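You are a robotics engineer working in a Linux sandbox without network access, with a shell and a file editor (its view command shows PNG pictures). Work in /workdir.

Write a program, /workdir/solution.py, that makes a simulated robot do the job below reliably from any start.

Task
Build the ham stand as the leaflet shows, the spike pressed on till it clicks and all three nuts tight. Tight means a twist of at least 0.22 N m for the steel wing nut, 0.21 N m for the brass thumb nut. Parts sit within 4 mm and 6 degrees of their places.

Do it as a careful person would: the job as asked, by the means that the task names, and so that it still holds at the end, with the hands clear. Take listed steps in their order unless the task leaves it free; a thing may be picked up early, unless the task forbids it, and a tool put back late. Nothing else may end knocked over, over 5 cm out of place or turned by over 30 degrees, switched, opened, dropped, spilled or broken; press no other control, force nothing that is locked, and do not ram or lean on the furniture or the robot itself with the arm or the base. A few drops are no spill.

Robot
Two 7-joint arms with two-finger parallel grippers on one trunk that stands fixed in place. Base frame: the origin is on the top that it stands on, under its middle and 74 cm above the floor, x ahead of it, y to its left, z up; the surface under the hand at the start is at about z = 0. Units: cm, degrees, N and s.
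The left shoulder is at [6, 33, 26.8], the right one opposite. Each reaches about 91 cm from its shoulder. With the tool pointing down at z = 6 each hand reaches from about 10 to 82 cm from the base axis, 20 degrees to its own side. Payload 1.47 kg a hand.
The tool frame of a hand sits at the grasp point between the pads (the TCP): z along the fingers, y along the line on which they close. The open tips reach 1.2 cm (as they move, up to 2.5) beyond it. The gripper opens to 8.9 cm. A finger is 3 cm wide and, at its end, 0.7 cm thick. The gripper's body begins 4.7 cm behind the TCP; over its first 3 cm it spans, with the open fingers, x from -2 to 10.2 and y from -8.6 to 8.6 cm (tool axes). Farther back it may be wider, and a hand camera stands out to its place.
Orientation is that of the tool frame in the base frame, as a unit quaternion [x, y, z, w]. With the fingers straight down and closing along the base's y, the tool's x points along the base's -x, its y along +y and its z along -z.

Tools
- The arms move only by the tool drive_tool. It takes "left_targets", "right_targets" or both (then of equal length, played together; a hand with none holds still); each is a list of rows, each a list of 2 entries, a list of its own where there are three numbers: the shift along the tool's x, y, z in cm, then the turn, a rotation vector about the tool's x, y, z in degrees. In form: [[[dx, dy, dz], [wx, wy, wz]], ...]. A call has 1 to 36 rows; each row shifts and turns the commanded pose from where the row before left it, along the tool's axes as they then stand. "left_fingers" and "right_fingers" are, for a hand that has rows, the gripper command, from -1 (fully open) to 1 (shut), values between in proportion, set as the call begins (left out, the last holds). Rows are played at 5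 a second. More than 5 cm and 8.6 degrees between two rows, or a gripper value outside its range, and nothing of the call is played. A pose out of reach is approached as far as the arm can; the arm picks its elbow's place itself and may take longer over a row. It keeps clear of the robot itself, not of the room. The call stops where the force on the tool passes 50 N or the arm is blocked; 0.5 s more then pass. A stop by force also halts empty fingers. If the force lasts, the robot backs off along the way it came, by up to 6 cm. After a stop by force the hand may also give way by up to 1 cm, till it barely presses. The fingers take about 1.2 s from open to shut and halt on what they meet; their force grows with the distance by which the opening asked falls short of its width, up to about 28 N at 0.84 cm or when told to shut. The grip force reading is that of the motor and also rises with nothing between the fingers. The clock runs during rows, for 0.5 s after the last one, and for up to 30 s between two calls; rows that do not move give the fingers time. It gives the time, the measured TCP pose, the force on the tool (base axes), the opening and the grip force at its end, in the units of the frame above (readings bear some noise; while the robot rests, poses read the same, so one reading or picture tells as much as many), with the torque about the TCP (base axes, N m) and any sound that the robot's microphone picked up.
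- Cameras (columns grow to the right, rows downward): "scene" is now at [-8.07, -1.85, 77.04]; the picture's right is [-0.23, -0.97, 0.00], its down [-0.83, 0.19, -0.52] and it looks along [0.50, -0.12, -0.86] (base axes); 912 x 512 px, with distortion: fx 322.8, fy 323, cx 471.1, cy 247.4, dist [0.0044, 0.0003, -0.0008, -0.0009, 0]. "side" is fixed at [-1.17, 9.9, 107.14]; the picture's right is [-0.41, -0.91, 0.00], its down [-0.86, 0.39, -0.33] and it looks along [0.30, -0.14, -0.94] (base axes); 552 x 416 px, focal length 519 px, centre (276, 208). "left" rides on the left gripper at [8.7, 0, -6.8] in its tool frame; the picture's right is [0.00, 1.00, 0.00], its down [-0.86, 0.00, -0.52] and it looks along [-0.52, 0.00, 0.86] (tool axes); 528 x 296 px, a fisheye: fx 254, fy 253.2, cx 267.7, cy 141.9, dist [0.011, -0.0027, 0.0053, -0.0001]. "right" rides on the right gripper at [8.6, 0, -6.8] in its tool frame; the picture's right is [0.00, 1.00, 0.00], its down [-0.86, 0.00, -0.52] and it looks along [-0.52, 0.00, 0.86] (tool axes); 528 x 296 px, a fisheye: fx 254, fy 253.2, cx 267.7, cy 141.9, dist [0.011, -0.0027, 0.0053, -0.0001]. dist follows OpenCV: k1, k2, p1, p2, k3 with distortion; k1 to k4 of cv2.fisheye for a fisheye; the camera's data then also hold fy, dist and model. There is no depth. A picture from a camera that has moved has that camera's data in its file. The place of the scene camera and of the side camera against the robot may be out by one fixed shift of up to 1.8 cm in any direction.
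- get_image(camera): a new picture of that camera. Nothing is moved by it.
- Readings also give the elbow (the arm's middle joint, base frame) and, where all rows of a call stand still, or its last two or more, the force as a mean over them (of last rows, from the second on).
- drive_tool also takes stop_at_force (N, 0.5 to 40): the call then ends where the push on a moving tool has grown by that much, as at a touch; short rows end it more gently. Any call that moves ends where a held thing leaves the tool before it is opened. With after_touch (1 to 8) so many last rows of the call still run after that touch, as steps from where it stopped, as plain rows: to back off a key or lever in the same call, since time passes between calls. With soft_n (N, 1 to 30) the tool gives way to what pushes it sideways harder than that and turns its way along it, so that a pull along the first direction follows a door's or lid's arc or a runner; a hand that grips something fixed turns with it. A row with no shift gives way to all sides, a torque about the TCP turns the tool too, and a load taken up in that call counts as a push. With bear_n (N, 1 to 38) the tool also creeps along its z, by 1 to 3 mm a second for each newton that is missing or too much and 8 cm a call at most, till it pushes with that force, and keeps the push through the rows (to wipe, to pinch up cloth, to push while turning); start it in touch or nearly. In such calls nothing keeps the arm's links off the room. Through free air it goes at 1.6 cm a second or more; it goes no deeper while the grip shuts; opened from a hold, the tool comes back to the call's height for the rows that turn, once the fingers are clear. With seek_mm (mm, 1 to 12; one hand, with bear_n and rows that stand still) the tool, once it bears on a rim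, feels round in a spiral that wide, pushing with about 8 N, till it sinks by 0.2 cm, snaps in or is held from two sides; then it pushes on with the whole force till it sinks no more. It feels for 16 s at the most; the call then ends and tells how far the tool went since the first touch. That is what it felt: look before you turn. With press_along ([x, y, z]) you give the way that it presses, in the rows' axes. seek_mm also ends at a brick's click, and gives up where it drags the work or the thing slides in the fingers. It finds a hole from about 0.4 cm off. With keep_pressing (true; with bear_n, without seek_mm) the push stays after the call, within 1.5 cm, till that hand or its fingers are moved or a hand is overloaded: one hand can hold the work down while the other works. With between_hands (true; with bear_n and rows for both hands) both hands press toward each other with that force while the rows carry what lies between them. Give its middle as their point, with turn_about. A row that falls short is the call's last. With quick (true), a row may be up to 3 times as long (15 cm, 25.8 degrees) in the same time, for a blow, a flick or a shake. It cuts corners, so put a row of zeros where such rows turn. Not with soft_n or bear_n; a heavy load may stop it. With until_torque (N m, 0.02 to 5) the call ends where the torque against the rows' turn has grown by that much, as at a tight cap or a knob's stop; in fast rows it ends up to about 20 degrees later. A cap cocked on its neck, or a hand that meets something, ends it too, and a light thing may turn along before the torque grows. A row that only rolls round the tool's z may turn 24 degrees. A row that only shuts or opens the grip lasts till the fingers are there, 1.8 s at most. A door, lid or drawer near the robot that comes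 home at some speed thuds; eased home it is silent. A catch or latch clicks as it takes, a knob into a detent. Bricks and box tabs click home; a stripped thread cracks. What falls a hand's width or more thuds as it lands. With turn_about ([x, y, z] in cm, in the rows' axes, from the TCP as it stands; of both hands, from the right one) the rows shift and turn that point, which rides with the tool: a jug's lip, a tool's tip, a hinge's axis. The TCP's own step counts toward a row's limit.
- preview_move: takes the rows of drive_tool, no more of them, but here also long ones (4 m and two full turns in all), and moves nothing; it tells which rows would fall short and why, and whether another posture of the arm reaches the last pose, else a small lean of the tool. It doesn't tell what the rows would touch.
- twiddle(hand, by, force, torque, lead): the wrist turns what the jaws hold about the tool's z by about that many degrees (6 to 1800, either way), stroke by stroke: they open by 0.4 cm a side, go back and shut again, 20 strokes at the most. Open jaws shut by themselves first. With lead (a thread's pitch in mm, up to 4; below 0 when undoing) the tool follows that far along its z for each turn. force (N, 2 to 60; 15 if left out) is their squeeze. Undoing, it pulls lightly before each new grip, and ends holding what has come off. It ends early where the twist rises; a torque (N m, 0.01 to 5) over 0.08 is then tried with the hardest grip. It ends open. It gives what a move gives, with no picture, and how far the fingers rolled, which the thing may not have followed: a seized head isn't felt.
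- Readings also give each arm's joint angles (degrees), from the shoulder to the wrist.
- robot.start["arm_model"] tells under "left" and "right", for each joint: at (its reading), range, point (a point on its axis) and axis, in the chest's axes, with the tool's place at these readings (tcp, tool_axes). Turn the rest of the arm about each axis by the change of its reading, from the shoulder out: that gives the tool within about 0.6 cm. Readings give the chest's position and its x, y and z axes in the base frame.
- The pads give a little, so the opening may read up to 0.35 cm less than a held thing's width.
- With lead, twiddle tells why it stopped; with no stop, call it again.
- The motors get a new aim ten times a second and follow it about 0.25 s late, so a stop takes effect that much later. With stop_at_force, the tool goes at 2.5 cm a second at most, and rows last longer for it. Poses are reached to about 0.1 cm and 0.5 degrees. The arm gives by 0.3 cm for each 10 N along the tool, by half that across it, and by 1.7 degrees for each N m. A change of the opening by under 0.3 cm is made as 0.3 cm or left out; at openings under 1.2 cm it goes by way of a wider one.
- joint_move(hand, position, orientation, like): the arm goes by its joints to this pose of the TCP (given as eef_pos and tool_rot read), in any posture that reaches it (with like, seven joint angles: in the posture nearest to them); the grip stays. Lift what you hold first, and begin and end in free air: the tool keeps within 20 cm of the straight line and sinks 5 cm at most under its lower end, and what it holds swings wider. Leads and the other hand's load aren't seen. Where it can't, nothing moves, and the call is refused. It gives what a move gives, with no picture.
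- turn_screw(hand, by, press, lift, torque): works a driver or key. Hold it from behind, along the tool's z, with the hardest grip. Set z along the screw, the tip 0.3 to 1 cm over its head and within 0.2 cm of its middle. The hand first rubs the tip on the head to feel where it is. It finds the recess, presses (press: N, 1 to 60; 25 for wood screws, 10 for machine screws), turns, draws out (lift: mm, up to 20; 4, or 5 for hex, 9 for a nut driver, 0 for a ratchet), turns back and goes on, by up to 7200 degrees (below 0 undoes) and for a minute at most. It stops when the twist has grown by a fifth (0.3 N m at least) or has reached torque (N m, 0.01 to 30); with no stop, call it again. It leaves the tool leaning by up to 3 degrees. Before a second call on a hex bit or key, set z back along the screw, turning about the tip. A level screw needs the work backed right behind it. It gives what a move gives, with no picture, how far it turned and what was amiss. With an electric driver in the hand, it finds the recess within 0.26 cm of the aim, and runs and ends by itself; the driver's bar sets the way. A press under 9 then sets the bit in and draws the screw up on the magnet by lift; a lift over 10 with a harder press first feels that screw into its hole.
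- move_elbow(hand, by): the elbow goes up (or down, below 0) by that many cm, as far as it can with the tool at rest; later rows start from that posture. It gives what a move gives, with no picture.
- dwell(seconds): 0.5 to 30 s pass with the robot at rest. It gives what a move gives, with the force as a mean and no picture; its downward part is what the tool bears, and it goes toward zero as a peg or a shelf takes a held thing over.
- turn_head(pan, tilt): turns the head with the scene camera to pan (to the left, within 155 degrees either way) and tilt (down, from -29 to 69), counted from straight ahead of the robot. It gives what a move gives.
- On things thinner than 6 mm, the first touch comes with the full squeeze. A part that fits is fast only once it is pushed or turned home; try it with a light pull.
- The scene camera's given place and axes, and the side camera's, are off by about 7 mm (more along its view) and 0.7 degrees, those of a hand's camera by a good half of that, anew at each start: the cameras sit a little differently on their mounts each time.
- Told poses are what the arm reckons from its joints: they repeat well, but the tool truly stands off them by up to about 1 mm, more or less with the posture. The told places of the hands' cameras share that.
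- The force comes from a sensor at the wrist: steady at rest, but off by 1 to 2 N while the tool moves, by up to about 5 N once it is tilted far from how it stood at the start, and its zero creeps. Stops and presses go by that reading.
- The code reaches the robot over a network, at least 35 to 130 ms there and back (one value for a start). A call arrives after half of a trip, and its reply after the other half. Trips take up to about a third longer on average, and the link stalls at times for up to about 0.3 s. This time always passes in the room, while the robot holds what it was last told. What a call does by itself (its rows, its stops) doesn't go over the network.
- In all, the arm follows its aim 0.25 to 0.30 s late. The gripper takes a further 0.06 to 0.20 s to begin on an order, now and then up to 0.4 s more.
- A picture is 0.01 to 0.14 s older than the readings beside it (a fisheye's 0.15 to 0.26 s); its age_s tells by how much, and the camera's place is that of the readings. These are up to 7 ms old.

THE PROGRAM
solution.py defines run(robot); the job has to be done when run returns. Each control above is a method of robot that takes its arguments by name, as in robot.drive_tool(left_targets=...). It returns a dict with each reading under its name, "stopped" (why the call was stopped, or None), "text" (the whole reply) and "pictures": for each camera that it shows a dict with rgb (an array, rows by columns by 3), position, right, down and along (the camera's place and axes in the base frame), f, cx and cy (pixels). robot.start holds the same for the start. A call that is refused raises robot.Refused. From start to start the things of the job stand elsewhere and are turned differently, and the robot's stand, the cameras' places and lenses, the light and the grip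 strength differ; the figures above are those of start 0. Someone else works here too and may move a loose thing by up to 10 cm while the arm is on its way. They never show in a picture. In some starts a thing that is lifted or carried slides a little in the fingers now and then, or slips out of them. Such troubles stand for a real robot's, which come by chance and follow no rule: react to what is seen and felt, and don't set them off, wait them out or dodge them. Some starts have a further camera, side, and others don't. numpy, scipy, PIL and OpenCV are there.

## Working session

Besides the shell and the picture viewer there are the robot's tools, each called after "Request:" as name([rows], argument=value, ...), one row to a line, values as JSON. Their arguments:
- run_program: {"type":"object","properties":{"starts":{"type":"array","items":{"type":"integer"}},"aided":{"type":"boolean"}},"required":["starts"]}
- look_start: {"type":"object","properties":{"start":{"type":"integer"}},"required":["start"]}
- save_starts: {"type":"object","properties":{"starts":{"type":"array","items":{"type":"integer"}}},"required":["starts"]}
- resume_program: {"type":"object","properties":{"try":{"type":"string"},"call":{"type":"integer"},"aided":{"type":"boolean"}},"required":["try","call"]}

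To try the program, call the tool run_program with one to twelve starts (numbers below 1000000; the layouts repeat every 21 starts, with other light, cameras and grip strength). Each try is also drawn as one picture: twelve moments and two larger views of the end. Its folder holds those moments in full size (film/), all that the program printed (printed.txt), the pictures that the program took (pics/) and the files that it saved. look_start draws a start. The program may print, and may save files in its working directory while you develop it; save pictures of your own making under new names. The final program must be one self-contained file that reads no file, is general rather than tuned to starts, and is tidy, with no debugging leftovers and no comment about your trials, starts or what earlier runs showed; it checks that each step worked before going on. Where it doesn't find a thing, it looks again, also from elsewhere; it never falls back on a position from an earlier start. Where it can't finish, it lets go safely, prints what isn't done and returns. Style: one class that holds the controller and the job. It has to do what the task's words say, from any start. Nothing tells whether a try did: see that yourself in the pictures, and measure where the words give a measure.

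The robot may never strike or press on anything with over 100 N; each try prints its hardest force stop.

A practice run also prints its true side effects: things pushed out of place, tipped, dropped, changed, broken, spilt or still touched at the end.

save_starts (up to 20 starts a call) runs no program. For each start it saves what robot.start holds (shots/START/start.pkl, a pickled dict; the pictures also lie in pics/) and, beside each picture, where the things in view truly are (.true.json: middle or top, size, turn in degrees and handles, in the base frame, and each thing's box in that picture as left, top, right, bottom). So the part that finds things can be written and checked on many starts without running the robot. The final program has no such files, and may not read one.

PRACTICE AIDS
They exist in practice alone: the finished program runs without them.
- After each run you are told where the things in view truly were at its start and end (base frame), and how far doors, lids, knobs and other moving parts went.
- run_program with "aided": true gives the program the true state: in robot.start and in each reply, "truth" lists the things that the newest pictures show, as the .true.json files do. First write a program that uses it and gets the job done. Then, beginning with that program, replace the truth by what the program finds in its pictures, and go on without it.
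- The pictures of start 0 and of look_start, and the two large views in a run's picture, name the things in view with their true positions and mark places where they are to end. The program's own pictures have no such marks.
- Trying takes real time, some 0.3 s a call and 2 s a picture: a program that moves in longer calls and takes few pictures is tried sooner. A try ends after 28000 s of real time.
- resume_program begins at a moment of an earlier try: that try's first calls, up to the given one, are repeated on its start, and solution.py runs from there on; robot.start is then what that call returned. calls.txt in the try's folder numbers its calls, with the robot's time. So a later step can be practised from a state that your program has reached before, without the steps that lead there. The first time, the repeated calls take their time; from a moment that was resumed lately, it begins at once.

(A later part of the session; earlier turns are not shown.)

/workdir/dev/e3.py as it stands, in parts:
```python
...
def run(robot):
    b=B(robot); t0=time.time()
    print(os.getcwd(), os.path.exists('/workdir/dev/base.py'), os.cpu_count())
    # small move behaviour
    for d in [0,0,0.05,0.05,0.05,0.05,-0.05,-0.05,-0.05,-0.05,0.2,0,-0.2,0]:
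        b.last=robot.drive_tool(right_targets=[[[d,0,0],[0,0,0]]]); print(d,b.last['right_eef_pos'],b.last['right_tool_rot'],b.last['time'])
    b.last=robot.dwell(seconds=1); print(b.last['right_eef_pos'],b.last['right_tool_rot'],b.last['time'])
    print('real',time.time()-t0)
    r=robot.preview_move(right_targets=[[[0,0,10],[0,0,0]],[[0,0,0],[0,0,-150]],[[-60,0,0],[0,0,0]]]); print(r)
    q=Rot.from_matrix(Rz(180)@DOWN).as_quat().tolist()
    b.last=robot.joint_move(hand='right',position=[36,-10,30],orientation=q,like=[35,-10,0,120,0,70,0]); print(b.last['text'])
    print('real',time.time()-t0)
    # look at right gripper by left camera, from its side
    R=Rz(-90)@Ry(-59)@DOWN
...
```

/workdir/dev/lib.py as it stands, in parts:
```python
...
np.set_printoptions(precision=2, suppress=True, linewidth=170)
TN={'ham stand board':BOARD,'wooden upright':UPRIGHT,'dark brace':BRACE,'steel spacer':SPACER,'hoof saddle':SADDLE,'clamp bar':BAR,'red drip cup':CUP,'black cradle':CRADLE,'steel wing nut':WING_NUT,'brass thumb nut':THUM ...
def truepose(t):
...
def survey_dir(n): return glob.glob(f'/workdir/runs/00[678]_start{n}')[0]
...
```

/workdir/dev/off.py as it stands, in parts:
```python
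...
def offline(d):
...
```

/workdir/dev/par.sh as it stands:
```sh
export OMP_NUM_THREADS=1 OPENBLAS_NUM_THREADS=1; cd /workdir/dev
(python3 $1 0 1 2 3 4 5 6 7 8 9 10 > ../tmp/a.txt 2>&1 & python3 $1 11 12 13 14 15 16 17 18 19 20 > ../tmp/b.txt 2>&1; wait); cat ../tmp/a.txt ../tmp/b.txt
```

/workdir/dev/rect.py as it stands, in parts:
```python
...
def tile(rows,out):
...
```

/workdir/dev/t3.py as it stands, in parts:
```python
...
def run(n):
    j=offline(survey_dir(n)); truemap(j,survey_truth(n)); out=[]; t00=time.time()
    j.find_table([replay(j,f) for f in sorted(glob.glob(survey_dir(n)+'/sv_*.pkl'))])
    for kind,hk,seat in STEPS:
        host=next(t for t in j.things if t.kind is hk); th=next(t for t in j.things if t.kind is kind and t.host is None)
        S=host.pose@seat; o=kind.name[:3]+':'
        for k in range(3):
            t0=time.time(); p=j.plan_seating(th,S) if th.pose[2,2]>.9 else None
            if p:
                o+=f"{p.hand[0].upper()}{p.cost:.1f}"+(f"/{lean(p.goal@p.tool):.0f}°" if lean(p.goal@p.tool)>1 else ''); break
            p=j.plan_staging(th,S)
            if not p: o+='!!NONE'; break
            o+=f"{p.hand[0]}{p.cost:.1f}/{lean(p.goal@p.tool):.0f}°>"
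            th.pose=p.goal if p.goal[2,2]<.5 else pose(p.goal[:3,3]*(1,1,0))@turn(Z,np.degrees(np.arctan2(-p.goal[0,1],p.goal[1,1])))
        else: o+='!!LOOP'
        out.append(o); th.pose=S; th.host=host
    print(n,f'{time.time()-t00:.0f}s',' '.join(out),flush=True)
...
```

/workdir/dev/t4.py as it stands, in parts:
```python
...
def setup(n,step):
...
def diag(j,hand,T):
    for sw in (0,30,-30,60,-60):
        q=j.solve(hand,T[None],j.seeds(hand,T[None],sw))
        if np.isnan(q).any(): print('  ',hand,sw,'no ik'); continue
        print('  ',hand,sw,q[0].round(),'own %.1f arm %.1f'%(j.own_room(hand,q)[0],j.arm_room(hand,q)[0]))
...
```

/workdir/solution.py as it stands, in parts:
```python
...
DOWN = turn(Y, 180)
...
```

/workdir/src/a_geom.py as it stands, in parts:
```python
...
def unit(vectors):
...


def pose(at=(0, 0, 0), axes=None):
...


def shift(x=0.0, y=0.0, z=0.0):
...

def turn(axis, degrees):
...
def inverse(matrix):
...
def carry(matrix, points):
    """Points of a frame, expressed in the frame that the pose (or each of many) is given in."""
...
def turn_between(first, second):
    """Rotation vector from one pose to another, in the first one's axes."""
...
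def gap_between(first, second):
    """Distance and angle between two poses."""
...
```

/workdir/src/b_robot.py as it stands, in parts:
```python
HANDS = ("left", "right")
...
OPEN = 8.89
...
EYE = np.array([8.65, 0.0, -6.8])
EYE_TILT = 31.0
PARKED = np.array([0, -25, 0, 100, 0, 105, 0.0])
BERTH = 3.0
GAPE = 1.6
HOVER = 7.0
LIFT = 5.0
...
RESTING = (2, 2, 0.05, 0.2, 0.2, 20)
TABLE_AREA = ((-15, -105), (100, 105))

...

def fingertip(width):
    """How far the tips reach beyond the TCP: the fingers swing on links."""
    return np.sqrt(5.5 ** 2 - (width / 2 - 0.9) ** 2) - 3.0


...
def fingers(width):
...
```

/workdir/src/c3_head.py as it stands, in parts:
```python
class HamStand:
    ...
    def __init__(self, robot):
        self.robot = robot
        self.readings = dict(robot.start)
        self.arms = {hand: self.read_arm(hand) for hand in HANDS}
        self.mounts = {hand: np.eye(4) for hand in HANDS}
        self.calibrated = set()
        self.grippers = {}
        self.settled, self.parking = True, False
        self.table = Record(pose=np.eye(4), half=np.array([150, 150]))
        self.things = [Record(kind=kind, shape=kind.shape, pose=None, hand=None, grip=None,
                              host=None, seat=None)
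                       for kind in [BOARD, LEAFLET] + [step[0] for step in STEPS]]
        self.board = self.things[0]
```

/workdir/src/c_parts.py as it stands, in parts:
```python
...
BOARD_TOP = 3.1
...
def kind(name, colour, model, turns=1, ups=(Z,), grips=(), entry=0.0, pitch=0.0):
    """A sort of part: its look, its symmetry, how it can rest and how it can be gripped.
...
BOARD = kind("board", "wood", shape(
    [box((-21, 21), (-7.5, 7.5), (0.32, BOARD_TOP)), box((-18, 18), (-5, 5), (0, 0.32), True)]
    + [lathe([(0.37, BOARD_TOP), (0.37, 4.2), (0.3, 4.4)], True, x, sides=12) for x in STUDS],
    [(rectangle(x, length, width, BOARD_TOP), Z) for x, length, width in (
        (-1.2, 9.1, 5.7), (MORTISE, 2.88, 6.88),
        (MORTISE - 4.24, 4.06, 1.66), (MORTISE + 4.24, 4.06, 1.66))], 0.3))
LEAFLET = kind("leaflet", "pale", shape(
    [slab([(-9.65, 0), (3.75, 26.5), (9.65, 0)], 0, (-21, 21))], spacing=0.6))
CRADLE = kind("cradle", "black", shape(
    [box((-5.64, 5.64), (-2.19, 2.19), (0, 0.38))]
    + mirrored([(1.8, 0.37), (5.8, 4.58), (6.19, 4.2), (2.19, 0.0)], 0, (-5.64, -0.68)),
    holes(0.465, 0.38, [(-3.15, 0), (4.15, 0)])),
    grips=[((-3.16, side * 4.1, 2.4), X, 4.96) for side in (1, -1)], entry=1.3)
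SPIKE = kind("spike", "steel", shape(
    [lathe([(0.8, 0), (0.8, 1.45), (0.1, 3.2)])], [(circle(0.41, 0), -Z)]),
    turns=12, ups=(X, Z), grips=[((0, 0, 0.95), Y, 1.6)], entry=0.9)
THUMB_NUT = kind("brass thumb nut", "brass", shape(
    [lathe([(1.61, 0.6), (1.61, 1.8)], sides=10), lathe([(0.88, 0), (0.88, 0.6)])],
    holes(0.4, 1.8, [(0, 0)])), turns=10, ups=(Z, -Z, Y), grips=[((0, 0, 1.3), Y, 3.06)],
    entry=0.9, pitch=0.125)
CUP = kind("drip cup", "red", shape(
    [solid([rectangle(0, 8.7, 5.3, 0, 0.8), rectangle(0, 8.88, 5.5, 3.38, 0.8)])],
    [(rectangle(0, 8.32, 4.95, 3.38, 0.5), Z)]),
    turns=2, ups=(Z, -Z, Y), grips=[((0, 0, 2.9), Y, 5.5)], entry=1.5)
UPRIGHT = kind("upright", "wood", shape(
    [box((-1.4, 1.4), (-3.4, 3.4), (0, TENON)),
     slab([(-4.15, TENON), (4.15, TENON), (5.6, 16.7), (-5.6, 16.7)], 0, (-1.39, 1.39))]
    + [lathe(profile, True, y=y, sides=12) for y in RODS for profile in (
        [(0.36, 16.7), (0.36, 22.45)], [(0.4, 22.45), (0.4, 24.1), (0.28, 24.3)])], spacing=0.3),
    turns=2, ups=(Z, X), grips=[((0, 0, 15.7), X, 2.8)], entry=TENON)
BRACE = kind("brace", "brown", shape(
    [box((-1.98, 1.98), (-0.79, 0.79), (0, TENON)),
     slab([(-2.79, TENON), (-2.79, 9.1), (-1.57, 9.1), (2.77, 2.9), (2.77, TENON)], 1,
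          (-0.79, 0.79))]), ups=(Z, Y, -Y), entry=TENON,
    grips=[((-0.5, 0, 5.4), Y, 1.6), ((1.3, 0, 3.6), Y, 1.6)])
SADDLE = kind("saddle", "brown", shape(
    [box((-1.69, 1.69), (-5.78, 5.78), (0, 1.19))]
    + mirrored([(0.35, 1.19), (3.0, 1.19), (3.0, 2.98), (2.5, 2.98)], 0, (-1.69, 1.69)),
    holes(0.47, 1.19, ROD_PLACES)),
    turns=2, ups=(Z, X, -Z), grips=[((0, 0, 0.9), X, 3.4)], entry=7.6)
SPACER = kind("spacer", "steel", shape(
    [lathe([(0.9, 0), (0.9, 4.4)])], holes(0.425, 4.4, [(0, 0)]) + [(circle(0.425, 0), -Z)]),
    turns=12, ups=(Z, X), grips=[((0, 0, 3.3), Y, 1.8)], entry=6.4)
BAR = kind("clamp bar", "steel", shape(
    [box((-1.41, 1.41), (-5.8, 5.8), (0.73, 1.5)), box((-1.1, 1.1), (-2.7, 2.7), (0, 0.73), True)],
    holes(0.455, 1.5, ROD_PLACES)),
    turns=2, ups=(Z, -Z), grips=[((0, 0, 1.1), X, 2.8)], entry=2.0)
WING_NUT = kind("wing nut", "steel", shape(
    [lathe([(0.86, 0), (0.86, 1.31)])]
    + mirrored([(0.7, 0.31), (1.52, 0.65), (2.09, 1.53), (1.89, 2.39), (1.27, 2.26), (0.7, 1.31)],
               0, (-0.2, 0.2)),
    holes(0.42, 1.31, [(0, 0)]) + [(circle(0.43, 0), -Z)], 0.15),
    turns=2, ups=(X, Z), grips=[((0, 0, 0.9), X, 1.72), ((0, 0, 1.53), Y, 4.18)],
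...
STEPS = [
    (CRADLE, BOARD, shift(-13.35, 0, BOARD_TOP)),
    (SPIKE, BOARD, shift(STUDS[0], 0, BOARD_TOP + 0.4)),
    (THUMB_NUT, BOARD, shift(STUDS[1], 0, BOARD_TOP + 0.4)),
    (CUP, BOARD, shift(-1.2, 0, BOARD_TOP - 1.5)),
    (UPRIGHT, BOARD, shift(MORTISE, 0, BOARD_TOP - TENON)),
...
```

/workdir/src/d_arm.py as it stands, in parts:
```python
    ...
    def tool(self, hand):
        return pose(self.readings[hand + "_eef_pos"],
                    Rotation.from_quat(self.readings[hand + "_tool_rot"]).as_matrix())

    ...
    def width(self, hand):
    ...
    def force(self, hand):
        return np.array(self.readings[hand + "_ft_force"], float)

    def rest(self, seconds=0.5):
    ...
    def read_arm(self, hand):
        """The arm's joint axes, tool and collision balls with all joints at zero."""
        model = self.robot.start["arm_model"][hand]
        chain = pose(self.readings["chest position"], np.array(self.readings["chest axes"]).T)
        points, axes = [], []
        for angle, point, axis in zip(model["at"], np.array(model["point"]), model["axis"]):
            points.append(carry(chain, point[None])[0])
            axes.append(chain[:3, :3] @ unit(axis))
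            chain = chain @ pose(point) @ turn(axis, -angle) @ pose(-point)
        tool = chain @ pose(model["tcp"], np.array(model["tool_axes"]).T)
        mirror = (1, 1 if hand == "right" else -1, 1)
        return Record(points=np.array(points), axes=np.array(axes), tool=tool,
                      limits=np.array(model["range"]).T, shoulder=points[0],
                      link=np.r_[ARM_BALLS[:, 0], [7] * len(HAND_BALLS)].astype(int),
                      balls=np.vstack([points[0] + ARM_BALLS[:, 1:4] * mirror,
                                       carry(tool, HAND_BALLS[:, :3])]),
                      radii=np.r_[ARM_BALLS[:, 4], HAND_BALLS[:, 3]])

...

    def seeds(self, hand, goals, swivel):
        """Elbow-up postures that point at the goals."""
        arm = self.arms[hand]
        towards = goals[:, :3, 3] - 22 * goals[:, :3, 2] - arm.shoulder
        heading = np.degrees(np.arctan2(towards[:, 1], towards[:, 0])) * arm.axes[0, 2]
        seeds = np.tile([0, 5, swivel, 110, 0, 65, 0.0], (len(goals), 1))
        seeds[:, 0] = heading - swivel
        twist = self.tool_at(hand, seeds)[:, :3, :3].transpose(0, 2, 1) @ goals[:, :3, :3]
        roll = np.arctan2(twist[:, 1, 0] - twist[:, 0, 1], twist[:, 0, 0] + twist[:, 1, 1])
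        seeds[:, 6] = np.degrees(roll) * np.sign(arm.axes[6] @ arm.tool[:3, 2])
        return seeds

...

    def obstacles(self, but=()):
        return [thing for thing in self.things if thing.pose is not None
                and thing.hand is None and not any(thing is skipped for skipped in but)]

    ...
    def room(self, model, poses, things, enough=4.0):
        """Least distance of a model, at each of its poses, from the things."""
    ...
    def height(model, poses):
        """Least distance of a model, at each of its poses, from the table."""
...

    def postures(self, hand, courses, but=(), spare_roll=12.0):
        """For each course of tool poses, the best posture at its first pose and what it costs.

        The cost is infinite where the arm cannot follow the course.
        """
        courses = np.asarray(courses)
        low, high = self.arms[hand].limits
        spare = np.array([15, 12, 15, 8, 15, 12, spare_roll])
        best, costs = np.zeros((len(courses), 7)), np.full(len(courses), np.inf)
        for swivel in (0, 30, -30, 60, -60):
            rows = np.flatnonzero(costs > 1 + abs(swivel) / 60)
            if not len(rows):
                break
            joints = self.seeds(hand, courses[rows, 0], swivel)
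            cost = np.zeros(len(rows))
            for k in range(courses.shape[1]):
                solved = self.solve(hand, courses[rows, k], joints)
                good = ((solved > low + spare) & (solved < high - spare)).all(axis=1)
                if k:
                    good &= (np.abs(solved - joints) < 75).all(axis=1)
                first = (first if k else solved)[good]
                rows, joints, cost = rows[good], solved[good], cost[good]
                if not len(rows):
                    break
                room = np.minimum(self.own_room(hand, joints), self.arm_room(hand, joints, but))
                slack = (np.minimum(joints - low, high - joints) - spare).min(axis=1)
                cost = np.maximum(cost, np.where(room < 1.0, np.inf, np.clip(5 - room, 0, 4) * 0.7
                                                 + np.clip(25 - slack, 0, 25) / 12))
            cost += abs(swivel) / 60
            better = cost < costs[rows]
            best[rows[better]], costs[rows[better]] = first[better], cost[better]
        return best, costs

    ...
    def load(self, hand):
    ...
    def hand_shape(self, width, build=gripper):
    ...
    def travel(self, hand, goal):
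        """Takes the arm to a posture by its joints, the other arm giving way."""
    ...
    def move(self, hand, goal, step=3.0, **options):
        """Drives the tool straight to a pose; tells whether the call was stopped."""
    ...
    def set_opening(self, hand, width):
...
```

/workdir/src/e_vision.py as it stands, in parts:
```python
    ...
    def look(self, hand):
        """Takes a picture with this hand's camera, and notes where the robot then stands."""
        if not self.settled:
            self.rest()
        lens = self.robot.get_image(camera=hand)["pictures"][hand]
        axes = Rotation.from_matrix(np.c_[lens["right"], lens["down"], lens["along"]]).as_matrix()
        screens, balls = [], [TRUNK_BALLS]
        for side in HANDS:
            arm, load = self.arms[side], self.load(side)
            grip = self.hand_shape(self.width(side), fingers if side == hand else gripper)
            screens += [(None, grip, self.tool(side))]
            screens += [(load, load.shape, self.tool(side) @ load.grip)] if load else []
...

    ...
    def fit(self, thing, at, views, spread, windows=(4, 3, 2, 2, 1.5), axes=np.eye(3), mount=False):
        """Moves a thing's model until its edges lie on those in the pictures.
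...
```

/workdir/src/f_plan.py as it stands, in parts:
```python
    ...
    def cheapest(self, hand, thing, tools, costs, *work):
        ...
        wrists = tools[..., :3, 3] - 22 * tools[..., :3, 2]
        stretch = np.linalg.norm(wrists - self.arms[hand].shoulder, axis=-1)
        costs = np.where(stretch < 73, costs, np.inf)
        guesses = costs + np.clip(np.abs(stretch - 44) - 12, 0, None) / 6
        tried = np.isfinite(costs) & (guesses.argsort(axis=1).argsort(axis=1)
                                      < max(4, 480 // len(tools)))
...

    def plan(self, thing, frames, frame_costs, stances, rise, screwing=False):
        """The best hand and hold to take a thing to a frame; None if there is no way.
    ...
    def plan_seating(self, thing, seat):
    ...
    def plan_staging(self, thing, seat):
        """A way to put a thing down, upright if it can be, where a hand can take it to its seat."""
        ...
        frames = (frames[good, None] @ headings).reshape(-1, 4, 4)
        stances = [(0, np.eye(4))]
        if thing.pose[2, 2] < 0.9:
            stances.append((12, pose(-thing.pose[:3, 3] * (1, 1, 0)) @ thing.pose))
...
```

```bash
cd /workdir; python3 - <<'E'
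s=open('/workdir/src/d_arm.py').read()
s=s.replace('''    def seeds(self, hand, goals, swivel):
        """Elbow-up postures that point at the goals."""''','''    def seeds(self, hand, goals, swivel, flipped):
        """Elbow-up postures that point at the goals; a flipped wrist reaches nearer to the base."""''')
s=s.replace("seeds = np.tile([0, 5, swivel, 110, 0, 65, 0.0], (len(goals), 1))","wrist = (150 * np.sign(swivel), -50) if flipped else (0, 65)\n        seeds = np.tile([0, 5, swivel, 110, *wrist, 0.0], (len(goals), 1))")
s=s.replace('''        for swivel in (0, 30, -30, 60, -60):
            rows = np.flatnonzero(costs > 1 + abs(swivel) / 60)
            if not len(rows):
                break
            joints = self.seeds(hand, courses[rows, 0], swivel)''','''        for swivel, flipped in ((0, 0), (30, 0), (-30, 0), (60, 0), (-60, 0), (45, 1), (-45, 1)):
            rows = np.flatnonzero(costs > 1 + abs(swivel) / 60 + 3 * flipped)
            if not len(rows):
                break
            joints = self.seeds(hand, courses[rows, 0], swivel, flipped)''')
s=s.replace("cost += abs(swivel) / 60","cost += abs(swivel) / 60 + 3 * flipped")
s=s.replace("spare = np.array([15, 12, 15, 8, 15, 12, spare_roll])","spare = np.array([15, 12, 15, 3, 12, 12, 12])").replace(", but=(), spare_roll=12.0):",", but=()):")
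s=s.replace("np.where(room < 1.0, np.inf, np.clip(5 - room, 0, 4) * 0.7","np.where(room < 0.3, np.inf, np.clip(5 - room, 0, 5) ** 2 / 5")
open('/workdir/src/d_arm.py','w').write(s)
s=open('/workdir/dev/t4.py').read()
s=s.replace("for sw in (0,30,-30,60,-60):","for sw,fl in ((0,0),(30,0),(-30,0),(60,0),(-60,0),(45,1),(-45,1)):").replace("T[None],sw))","T[None],sw,fl))")
open('/workdir/dev/t4.py','w').write(s)
E
cd dev; cat > t5.py <<'E'
from t4 import *
j,th,S=setup(8,6)
print('brace seat')
for l in (10,):
    T=S@shift(2.3,0,3.0)@turn(Y,l)@turn(Z,180)@DOWN@shift(z=-2.5); diag(j,'left',T)
j=offline(survey_dir(0)); sh=j.arms['right'].shoulder*(1,1,0)
for tilt in (0,25,65):
  print('tilt',tilt,'rows r, columns heading of the fingers relative to outward')
  for r in range(12,80,6):
    Ts=np.array([pose(sh+(r,0,2))@turn(Z,h+180)@turn(Y,tilt)@DOWN@shift(z=-2.4) for h in range(-180,180,30)])
    q,c=j.postures('right',np.stack([shift(z=5)@Ts,Ts,Ts@shift(z=-7)],1)); print(r,c.round(1))
print(Ts[6,:3,0],Ts[6,:3,2])
E
python3 t5.py
```

```text
brace seat
   left 0 [-51. -66.   0. 190.  12.  56.  93.] own -0.8 arm 4.4
   left 30 [-66. -69.  30. 188.  43.  64.  76.] own -2.3 arm 3.7
   left -30 [-41. -69. -30. 189. -21.  57. 110.] own -0.6 arm 4.3
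   left 60 [-88. -88.  60. 184.  69.  91.  59.] own -4.0 arm 3.3
   left -60 [-26. -80. -60. 186. -53.  71. 128.] own 0.7 arm 4.3
   left 45 [-116.  -20.   45.  165. -140.  -39. -137.] own 0.3 arm 3.7
   left -45 [ -5. -19. -45. 161. 173. -30. -72.] own 5.4 arm 2.9
tilt 0 rows r, columns heading of the fingers relative to outward
12 [inf inf 7.9 8.4 7.9 9.1 inf 9.1 inf inf 7.9 inf]
18 [inf inf inf inf inf inf inf inf inf inf inf inf]
24 [2.5 1.8 1.8 1.8 1.8 1.8 1.8 1.8 1.8 1.8 1.8 1.8]
30 [2.8 1.  0.9 0.9 0.9 0.9 0.9 0.9 0.9 0.9 0.9 1. ]
36 [5.6 1.  0.  0.  0.  0.  0.  0.  0.  0.  0.  1. ]
42 [5. 1. 0. 0. 0. 0. 0. 0. 0. 0. 0. 1.]
48 [3.1 1.  0.  0.  0.  0.  0.  0.  0.  0.  0.  1. ]
54 [2.4 1.  0.  0.  0.  0.  0.  0.  0.  0.  0.  1. ]
60 [2.3 1.  0.  0.  0.  0.  0.  0.  0.  0.  0.  1. ]
66 [2.6 1.  0.  0.  0.  0.  0.  0.  0.  0.  0.  1. ]
72 [inf inf inf inf inf inf inf inf inf inf inf inf]
78 [inf inf inf inf inf inf inf inf inf inf inf inf]
tilt 25 rows r, columns heading of the fingers relative to outward
12 [6.5 5.  inf 7.7 inf inf inf inf inf inf inf 5. ]
18 [inf 2.3 1.5 2.5 4.9 inf inf inf 5.7 4.8 1.5 2. ]
24 [5.7 5.  1.3 1.2 2.4 inf inf inf 4.  1.2 1.3 5. ]
30 [5.3 5.2 1.2 0.3 1.2 2.9 inf 5.  1.2 0.3 1.2 5.2]
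36 [inf 1.9 0.9 0.  0.3 1.4 2.2 1.4 0.3 0.  0.9 1.9]
42 [2.6 1.7 0.7 0.  0.  0.4 1.1 0.4 0.  0.  0.7 1.7]
48 [2.5 1.4 0.4 0.  0.  0.  0.2 0.  0.  0.  0.4 1.4]
54 [2.9 1.3 0.2 0.  0.  0.  0.  0.  0.  0.  0.2 1.3]
60 [inf inf  0.  0.  0.  0.  0.  0.  0.  0.  0. inf]
66 [inf inf inf  0.  0.  0.  0.  0.  0.  0. inf inf]
72 [inf inf inf inf  0.  0.  0.  0.  0. inf inf inf]
78 [inf inf inf inf inf  0.  0.  0. inf inf inf inf]
tilt 65 rows r, columns heading of the fingers relative to outward
12 [2.7 2.5 2.8 inf inf inf inf inf inf inf 3.5 2.5]
18 [2.1 1.7 1.9 2.8 inf inf inf inf inf 2.8 1.9 1.7]
24 [1.8 1.2 1.1 2.3 inf inf inf inf inf 2.  1.1 1.2]
30 [1.8 1.  1.7 1.4 2.9 inf inf inf 3.7 1.3 1.7 1. ]
36 [2.6 1.7 1.3 1.6 2.4 inf inf 9.1 2.4 1.6 1.3 1.7]
42 [inf inf 0.9 1.2 1.9 inf inf 7.1 1.9 1.2 0.9 inf]
48 [inf inf 1.  1.  1.6 2.8 inf 2.8 1.6 1.  1.  inf]
54 [inf inf inf 0.5 1.1 2.  inf 2.  1.1 0.5 inf inf]
60 [inf inf inf 0.  0.6 1.8 2.4 1.8 0.6 0.  inf inf]
66 [inf inf inf inf 0.  1.4 1.6 1.4 0.  inf inf inf]
72 [inf inf inf inf 0.  0.9 1.3 0.9 0.  inf inf inf]
78 [inf inf inf inf 0.  0.2 1.9 0.2 0.  inf inf inf]
[ 0.42 -0.    0.91] [ 0.91 -0.   -0.42]
```

```bash
cd /workdir; python3 - <<'E'
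s=open('/workdir/src/d_arm.py').read()
s=s.replace("in ((0, 0), (30, 0), (-30, 0), (60, 0), (-60, 0), (45, 1), (-45, 1)):","in SWIVELS:")
open('/workdir/src/d_arm.py','w').write(s)
s=open('/workdir/src/b_robot.py').read()
s=s.replace("BERTH = 3.0\n","SWIVELS = ((0, 0), (30, 0), (-30, 0), (60, 0), (-60, 0), (45, 1), (-45, 1), (70, 1), (-70, 1))\nBERTH = 3.0\n")
open('/workdir/src/b_robot.py','w').write(s)
s=open('/workdir/src/f_plan.py').read()
s=s.replace('''        stretch = np.linalg.norm(wrists - self.arms[hand].shoulder, axis=-1)
''','''        outward = wrists - self.arms[hand].shoulder
        stretch = np.linalg.norm(outward, axis=-1)
''')
s=s.replace('''        guesses = costs + np.clip(np.abs(stretch - 44) - 12, 0, None) / 6
''','''        guesses = (costs + np.clip(np.abs(stretch - 46) - 12, 0, None) / 6
                   + 3 * np.abs((unit(outward)[..., :2] * tools[..., :2, 2]).sum(axis=-1)))
''')
a=s.index("        stances = [(0, np.eye(4))]\n        if thing.pose")
s=s[:a]+'''        costs, stances = np.repeat(costs[good], len(headings)), [(0, np.eye(4))]
        if thing.pose[2, 2] < 0.9 and kind in (SPIKE, WING_NUT):
            for angle in (15, 20, 25, -15, -20, -25):
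                tipped = turn(Y, angle)
                stances.append(((angle / 14) ** 2,
                                shift(z=-self.height(kind.shape, tipped)) @ tipped))
        as_it_lies = [(0, pose(-thing.pose[:3, 3] * (1, 1, 0)) @ thing.pose)]
        return (self.plan(thing, frames, costs, stances, LIFT)
                or self.plan(thing, frames, costs, as_it_lies, LIFT))
'''
open('/workdir/src/f_plan.py','w').write(s)
s=open('/workdir/dev/t3.py').read()
s=s.replace("        out.append(o);","        if '!!' in o or o.count('>')>(1 if kind in (SPIKE,WING_NUT) else 0) or p.cost>5: out.append(o)\n       ")
open('/workdir/dev/t3.py','w').write(s)
E
time bash dev/par.sh t3.py
```

```text
0 19s win:r6.0/15°>r7.5/70°>R0.8 win:l8.8/5°>l8.6/25°>R0.7
1 18s bra:l1.9/15°>L2.1
2 13s 
3 32s win:r7.4/35°>r7.5/70°>R0.7
4 14s 
5 14s bra:r1.9/5°>R0.3 bra:R5.2/55°
6 19s bra:R5.8/30°
7 11s bra:L5.1
8 18s bra:l3.2/20°>L0.3 bra:L11.8/30°
9 13s 
10 27s bra:R5.1/10°
11 22s sad:r3.0/0°>R0.7
12 17s 
13 12s spi:r2.2/5°>l13.5/65°>R1.1
14 9s 
15 18s 
16 11s 
17 19s 
18 13s 
19 19s bra:r2.2/5°>R0.3 bra:R5.8/55°
20 15s 
real	3m19.853s
user	5m53.060s
sys	0m1.509s
```

```bash
cd /workdir; cat > src/g_track.py <<'E'

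    # ------------------------------------------------------------- keeping track

    def note(self, thing, at):
        """Notes where a thing is; what sits on it goes along."""
        thing.pose = at
        for other in self.things:
            if other.host is thing:
                self.note(other, at @ other.seat)

    def views_from(self, hand, tools, most):
        """Pictures from up to so many of the tool poses, of those that the hand can well reach."""
        tools, model = np.array(tools), self.hand_shape(self.width(hand))
        joints, costs = self.postures(hand, tools[:, None])
        clear = np.minimum(self.room(model, tools, self.obstacles()), self.height(model, tools))
        chosen = np.flatnonzero((costs < 3) & (clear > BERTH))[:most]
        views = []
        for posture in sorted(joints[chosen], key=lambda joints: joints[6] * np.sign(
                -self.joints(hand)[6])):
            try:
                self.travel(hand, posture)
            except RuntimeError:
                continue
            views.append(self.look(hand))
        return views

    def calibrate(self, hand, earlier):
        """Finds how the camera sits on its hand, from pictures of the board from all round."""
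        board = self.board
        near = carry(inverse(board.pose), self.arms[hand].shoulder[None])[0, 0]
        target = carry(board.pose, np.array([[np.clip(near / 3, -10, 10), 0, BOARD_TOP]]))[0]
        tools = [viewpoint(target, heading + 30 * k, lean, distance)
                 for k, (lean, distance) in enumerate([(10, 29), (31, 27), (45, 33), (25, 38)])
                 for heading in (0, 120, 240)]
        views = self.views_from(hand, tools, 6)
        known = (0.08, 0.08, 0.01, 0.05, 0.05, 0.2) if self.calibrated else (1, 1, 0.01, 0.05, 0.05, 2)
        for windows in ((14, 10, 7, 5, 3), (3, 2, 2, 1.5)):
            at, edges = self.fit(board, board.pose, views + earlier, known, windows, mount=True)
            if not self.calibrated:
                self.note(board, at)
        self.calibrated.add(hand)
        print("calibrated", hand, len(views), round(edges, 2), self.mounts[hand][:3, 3])
        return views

    def confirm(self, thing, view, spread):
        """Fits a thing to a picture near its noted pose; tells whether it is there."""
        at, edges = self.fit(thing, thing.pose, [view], spread, (8, 6, 4, 3, 2, 1.5))
        likeness, share = self.likeness(thing, at, view)
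        print("  confirm", thing.kind.name, f"{edges:.2f} {likeness:.2f} {share:.2f}",
              (at - thing.pose)[:3, 3], turn_between(thing.pose, at))
        self.note(thing, at)
        return True

    def regauge(self, thing, view):
        """Measures how a held thing sits between the fingers."""
        at, edges = self.fit(thing, view.tool @ thing.grip, [view], HELD, (6, 4, 3, 2, 1.5),
                             view.tool[:3, :3])
        likeness, share = self.likeness(thing, at, view)
        grip = inverse(view.tool) @ at
        print("  held", thing.kind.name, f"{edges:.2f} {likeness:.2f} {share:.2f}",
              (grip - thing.grip)[:3, 3], thing.grip[:3, :3] @ turn_between(thing.grip, grip))
        thing.grip = grip
E
cat > src/h_job.py <<'E'

    # ------------------------------------------------------------------ handling

    def take(self, thing, plan):
        """Grips and lifts a thing."""
        hand = plan.hand
        self.set_opening(hand, min(plan.width + GAPE, OPEN))
        self.travel(hand, plan.start)
        self.confirm(thing, self.look(hand), RESTING)
        poses = thing.pose @ thing.kind.symmetries
        thing.pose = min(poses, key=lambda at: gap_between(at @ plan.tool, self.tool(hand))[1])
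        tool = thing.pose @ plan.tool
        self.move(hand, tool @ shift(z=-3))
        self.confirm(thing, self.look(hand), RESTING)
        tool = thing.pose @ plan.tool
        if self.move(hand, tool, 0.5, stop_at_force=6):
            raise RuntimeError("stopped on the way down")
        self.set_opening(hand, plan.width - 0.3 if thing.kind is CUP else 0)
        print("  gripped", self.width(hand), plan.width, self.readings[hand + "_grip_force"], self.force(hand))
        thing.hand, thing.grip = hand, inverse(plan.tool)
        self.move(hand, shift(z=LIFT) @ self.tool(hand), 1.0)
        self.regauge(thing, self.look(hand))

    def release(self, thing, plan):
        hand = thing.hand
        self.note(thing, self.tool(hand) @ thing.grip)
        thing.hand = None
        self.set_opening(hand, min(plan.width + GAPE, OPEN))
        self.move(hand, self.tool(hand) @ shift(z=-HOVER), 1.5)

    def lower(self, hand, by, step=0.15, force=3.0):
        return self.move(hand, shift(z=-by) @ self.tool(hand), step, stop_at_force=force)

    def stage(self, thing, plan):
        hand = plan.hand
        self.travel(hand, plan.end)
        self.regauge(thing, self.look(hand))
        self.move(hand, shift(z=0.8) @ plan.goal @ inverse(thing.grip), 1.0)
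        touched = self.lower(hand, 1.2, 0.08, 2)
        print("  set down", touched, self.height(thing.shape, self.tool(hand) @ thing.grip))
        self.release(thing, plan)
        heading = np.degrees(np.arctan2(-thing.pose[0, 1], thing.pose[1, 1]))
        if plan.goal[2, 2] > 0.8:
            thing.pose = pose(thing.pose[:3, 3] * (1, 1, 0)) @ turn(Z, heading)
        self.confirm(thing, self.look(hand), RESTING)

    def aim(self, thing, host, seat, plan):
        """Brings a held thing just over the place where it enters its seat."""
        hand = plan.hand
        seat = seat @ inverse(host.pose @ seat) @ plan.goal
        self.travel(hand, plan.end)
        for gap in (1.0, 0.5):
            view = self.look(hand)
            self.confirm(host, view, STANDING if host is self.board else SEATED)
            self.regauge(thing, view)
            goal = shift(z=thing.kind.entry + gap) @ host.pose @ seat @ inverse(thing.grip)
            self.move(hand, goal, 0.5)
        print("  aimed", (self.tool(hand) - goal)[:3, 3], turn_between(goal, self.tool(hand)))
        return seat
E
python3 - <<'E'
s=open('/workdir/src/b_robot.py').read()
s=s.replace("TABLE_AREA =","STANDING = (0.5, 0.5, 0.05, 0.1, 0.1, 1)\nSEATED = (0.3, 0.3, 0.05, 0.4, 0.4, 1)\nHELD = (0.3, 0.04, 0.1, 0.4, 2, 0.4)\nTABLE_AREA =")
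s=s.replace('''def fingertip(width):''','''def viewpoint(target, heading, lean, distance):
    """The tool's pose whose camera looks at a target from so far off, leaning to this heading."""
    return (pose(target) @ turn(Z, heading) @ turn(Y, lean) @ shift(z=distance)
            @ turn(Z, 180) @ turn(Y, EYE_TILT) @ DOWN @ pose(-EYE))


def fingertip(width):''')
open('/workdir/src/b_robot.py','w').write(s)
E
cat > dev/devbase.py <<'E'


import pickle,os
np.set_printoptions(precision=2, suppress=True, linewidth=170)
TN={'ham stand board':BOARD,'wooden upright':UPRIGHT,'dark brace':BRACE,'steel spacer':SPACER,'hoof saddle':SADDLE,'clamp bar':BAR,'red drip cup':CUP,'black cradle':CRADLE,'steel wing nut':WING_NUT,'brass thumb nut':THUMB_NUT,'blunt spike':SPIKE,'leaflet':LEAFLET}
def truepose(t):
    k=TN[t['name']]; y=t['yaw']+(-90 if k is WING_NUT else 18 if k is THUMB_NUT else 0)
    return shift(*t['centre'][:2])@turn(Z,y+(180 if k in(SPIKE,WING_NUT) else 0))@k.rests[0]
class Counter:
    def __init__(s,robot): s.r=robot; s.n=0; s.start=robot.start; s.Refused=robot.Refused; s.log=open('log.txt','w'); s.truth=None
    def __getattr__(s,name):
        def f(**kw):
            s.n+=1
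            try: r=getattr(s.r,name)(**kw)
            except s.Refused as e:
                s.log.write(f'{s.n} {name} REFUSED {e} {kw}\n'); s.log.flush(); raise
            if r.get('truth'): s.truth=r['truth']
            k={a:(f'{len(b)}x{np.round(b[0],2).tolist()}' if a.endswith('targets') else np.round(b,2).tolist() if isinstance(b,list) else b) for a,b in kw.items()}
            extra=[l for l in r['text'].split('\n') if not l.startswith(('left_','right_','chest','head','time'))] if name!='get_image' else ''
            h=kw.get('hand') or ('left' if 'left_targets' in kw else 'right' if 'right_targets' in kw else None)
            st=' '.join(str(r.get(h+x)) for x in('_eef_pos','_ft_force','_wrist_torque','_width')) if h else ''
            s.log.write(f"{s.n} t={r.get('time')} {name} {k} -> {st} {extra}\n"); s.log.flush()
            return r
        return f
class Dev(HamStand):
    def __init__(s,robot):
        robot=Counter(robot)
        if 'arm_model' not in robot.start: robot.start=dict(robot.start,**{k:v for k,v in pickle.load(open('/workdir/runs/006_start0/start.pkl','rb')).items() if k=='arm_model'})
        super().__init__(robot)
    def look(s,hand):
        v=super().look(hand)
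        pickle.dump((v.lens,{k:x for k,x in s.readings.items() if k!='pictures'},s.state()),open(f'v{s.robot.n:04d}.pkl','wb'))
        return v
    def state(s):
        ix=lambda t:None if t is None else [u is t for u in s.things].index(True)
        return dict(things=[dict(vars(t),kind=None,shape=None,host=ix(t.host)) for t in s.things],mounts=s.mounts,calibrated=s.calibrated,table=s.table,arms=s.arms)
    def restore(s,st):
        for t,d in zip(s.things,st['things']):
            vars(t).update({k:v for k,v in d.items() if k not in('kind','shape')}); t.host=None if d['host'] is None else s.things[d['host']]
        s.mounts,s.calibrated,s.table,s.arms=st['mounts'],st['calibrated'],st['table'],st['arms']
    def checkpoint(s,name,extra=None):
        pickle.dump((s.state(),extra,s.robot.n),open(f'cp_{name}.pkl','wb')); print(f'[cp {name} call {s.robot.n} t={s.readings["time"]}]')
    def resume(s,d,name):
        st,extra,s.robot.n=pickle.load(open(f'/workdir/runs/{d}/cp_{name}.pkl','rb')); s.restore(st); return extra
    def truemap(s):
        for t in s.robot.start['truth']:
            if t['name'] in TN:
                k=TN[t['name']]; next(u for u in s.things if u.kind is k and u.pose is None).pose=truepose(t)
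        print('unknown',[t.kind.name for t in s.things if t.pose is None])
        s.table=Record(pose=shift(33,-5),half=np.array([40,60]))
        for h in HANDS: s.move(h,shift(z=max(0,36-s.tool(h)[2,3]))@s.tool(h))
        for h in sorted(HANDS,key=lambda h:np.linalg.norm(s.arms[h].shoulder-s.board.pose[:3,3])): s.calibrate(h,[])
        s.checkpoint('cal')
    def step(s,i):
        kind,hk,seat=STEPS[i]
        return next(t for t in s.things if t.kind is kind and t.host is None),next(t for t in s.things if t.kind is hk),seat
    def fetch(s,i):
        th,host,seat=s.step(i)
        for k in range(4):
            p=s.plan_seating(th,host.pose@seat) if th.pose[2,2]>.9 else None
            if p: break
            p=s.plan_staging(th,host.pose@seat); print('stage',th.kind.name,p.hand,p.goal[:3,3],p.goal[2,2]); s.take(th,p); s.stage(th,p)
        print('fetch',th.kind.name,p.hand,round(p.cost,1)); s.take(th,p); seat=s.aim(th,host,seat,p); s.checkpoint(f'aim{i}',(p,seat))
        return th,host,seat,p
    def off(s,th,host,seat):
        at=s.tool(th.hand)@th.grip; S=host.pose@seat
        return f"{host.pose[:3,:3].T@(at-S)[:3,3]} {host.pose[:3,:3].T@S[:3,:3]@turn_between(S,at)} F{s.force(th.hand)}"
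E
cat > dev/mk.sh <<'E'
cd /workdir; cat src/a_geom.py src/b_robot.py src/c_parts.py src/c2_pictures.py src/c3_head.py src/d_arm.py src/e_vision.py src/f_plan.py src/g_track.py src/h_job.py $( [ -f src/i_main.py ] && echo src/i_main.py ) ${1:+dev/devbase.py dev/$1} > solution.py; python3 -c "import ast;ast.parse(open('solution.py').read())"
E
cat > dev/x1.py <<'E'
def run(robot):
    j=Dev(robot); j.truemap()
    for i in (0,1):
        th,host,seat,p=j.fetch(i); h=p.hand
        st=j.lower(h,th.kind.entry+.9); j.rest(); print(' lowered',st,j.off(th,host,seat))
        j.release(th,p); th.host,th.seat=host,seat; j.note(host,host.pose); j.confirm(th,j.look(h),SEATED); j.checkpoint(f'done{i}')
E
bash dev/mk.sh x1.py
```

```text
(no output)
```

Request:
run_program(starts=[4], aided=true)

```text
start 4: the program ran to its end; ended at 165 s after 128 calls; force stops 0; side effects: none; picture: runs/012_start4/film.png
truly, at the start (base frame, cm): ham stand board middle [26.0, 1.4, 2.2], turned -90.0 degrees; wooden upright middle [43.5, -28.7, 12.2], turned -5.0 degrees; dark brace middle [28.5, -31.0, 4.6], turned -129.0 degrees; steel spacer middle [48.2, -20.3, 2.2], turned -51.0 degrees; dark brace middle [31.6, -38.6, 4.6], turned -108.0 degrees; steel spacer middle [40.1, 1.1, 2.2], turned -3.0 degrees; hoof saddle middle [44.0, 11.6, 1.5], turned 11.0 degrees; clamp bar middle [44.5, 46.5, 0.8], turned -57.0 degrees; red drip cup middle [49.4, 28.4, 1.7], turned -169.0 degrees; black cradle middle [32.8, 32.0, 2.3], turned 95.0 degrees; steel wing nut middle [40.2, -10.0, 0.9], turned -148.0 degrees; steel wing nut middle [14.4, 1.9, 0.9], turned 59.0 degrees; brass thumb nut middle [16.1, 25.7, 0.9], turned 1.0 degrees; blunt spike middle [28.8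, 45.7, 0.8], turned -130.0 degrees; leaflet middle [63.4, -3.1, 13.3], turned -88.0 degrees
truly, at the end (base frame, cm): ham stand board middle [26.0, 1.4, 2.2], turned -90.0 degrees; wooden upright middle [43.5, -28.7, 12.2], turned -5.0 degrees; dark brace middle [28.5, -31.0, 4.6], turned -129.0 degrees; steel spacer middle [48.2, -20.3, 2.2], turned -51.0 degrees; dark brace middle [31.6, -38.6, 4.6], turned -108.0 degrees; steel spacer middle [40.1, 1.1, 2.2], turned -3.0 degrees; hoof saddle middle [44.0, 11.6, 1.5], turned 11.0 degrees; clamp bar middle [44.5, 46.5, 0.8], turned -57.0 degrees; red drip cup middle [49.4, 28.4, 1.7], turned -169.0 degrees; black cradle middle [26.0, 14.7, 5.4], turned -90.0 degrees; steel wing nut middle [40.2, -10.0, 0.9], turned -148.0 degrees; steel wing nut middle [14.4, 1.9, 0.9], turned 59.0 degrees; brass thumb nut middle [16.1, 25.7, 0.9], turned 1.0 degrees; blunt spike middle [25.9, 17.8, 5.2], turned 149.0 degrees; leaflet middle [63.4, -3.1, 13.3], turned -88.0 degrees
unknown []
calibrated left 6 0.97 [-0.02 -0.1  -0.21]
calibrated right 6 0.99 [-0.22 -0.05  1.1 ]
[cp cal call 44 t=49.7]
fetch cradle right 0.0
  confirm cradle 0.88 0.96 0.85 [-0.07 -0.04 -0.04] [-0.14 -0.01  0.19]
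  confirm cradle 0.88 0.96 0.85 [-0.01  0.02  0.02] [0.03 0.26 0.01]
  gripped 4.99 4.96 27.1 [ 0.2 -0.6 -0.1]
  held cradle 0.94 0.92 0.80 [-0.04  0.02  0.09] [-0.08  0.46 -0.12]
  confirm board 0.99 1.00 0.21 [ 0.14  0.04 -0.01] [-0.   -0.04  0.19]
  held cradle 0.83 0.93 0.79 [-0.05  0.03 -0.02] [-0.15 -0.16 -0.03]
  confirm board 0.98 0.96 0.22 [-0.01 -0.02  0.01] [ 0.02 -0.03 -0.08]
  held cradle 0.92 0.92 0.80 [ 0.   -0.03 -0.01] [ 0.05 -0.01 -0.01]
  aimed [ 0.04  0.07 -0.06] [0.43 0.01 0.14]
[cp aim0 call 68 t=79.0]
 lowered True [-0.02  0.04  0.06] [-0.01 -0.43 -0.15] F[-0.2  0.  -1.8]
  confirm cradle 0.92 0.96 0.84 [0.05 0.03 0.02] [ 0.07  0.06 -0.1 ]
[cp done0 call 74 t=87.7]
stage spike left [58.   40.    0.27] 0.939692620786028
  confirm spike 0.52 0.87 1.00 [ 0.15 -0.1  -0.01] [-4.39 -0.    0.  ]
  confirm spike 0.66 1.00 1.00 [-0.17  0.09 -0.  ] [ 3.35 -0.    0.  ]
  gripped 1.6 1.6 27.4 [0.4 0.6 0.4]
  held spike 0.65 0.60 1.00 [ 0.04  0.03 -0.03] [ 0.   -1.24  0.  ]
  held spike 0.69 0.00 1.00 [-0.22  0.03  0.04] [0.01 1.45 0.12]
  set down True -0.1628358722029732
  confirm spike 0.44 0.00 0.00 [0.02 0.39 0.  ] [ -0.03   0.01 -10.53]
fetch spike left 2.3
  confirm spike 0.49 0.00 0.00 [-0.06 -0.35  0.  ] [-0.01 -0.   -7.49]
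  confirm spike 0.53 0.00 0.00 [0.05 0.01 0.01] [ 0.01  0.   -6.1 ]
  gripped 1.56 1.6 27.7 [0.9 0.1 0.3]
  held spike 0.70 0.00 0.00 [-0.05  0.01  0.03] [-0.08 -1.4  -0.  ]
  confirm board 0.95 0.98 0.46 [-0.12 -0.02 -0.04] [ 0.01  0.03 -0.11]
  held spike 0.44 0.00 0.00 [ 0.09 -0.01 -0.02] [-0.11  0.17 -0.  ]
  confirm board 0.96 0.96 0.44 [0.02 0.03 0.01] [0.03 0.04 0.02]
  held spike 0.45 0.00 0.00 [-0.07  0.06 -0.03] [ 0.19 -0.66  0.  ]
  aimed [ 0.03 -0.   -0.09] [-0.24 -0.18  0.09]
[cp aim1 call 122 t=157.1]
 lowered True [0.03 0.   0.23] [ 0.18  0.24 -0.1 ] F[0.3 0.2 0.4]
  confirm spike 0.51 0.00 0.00 [ 0.12 -0.06  0.  ] [-0.04  0.05 -0.  ]
[cp done1 call 128 t=164.8]
```

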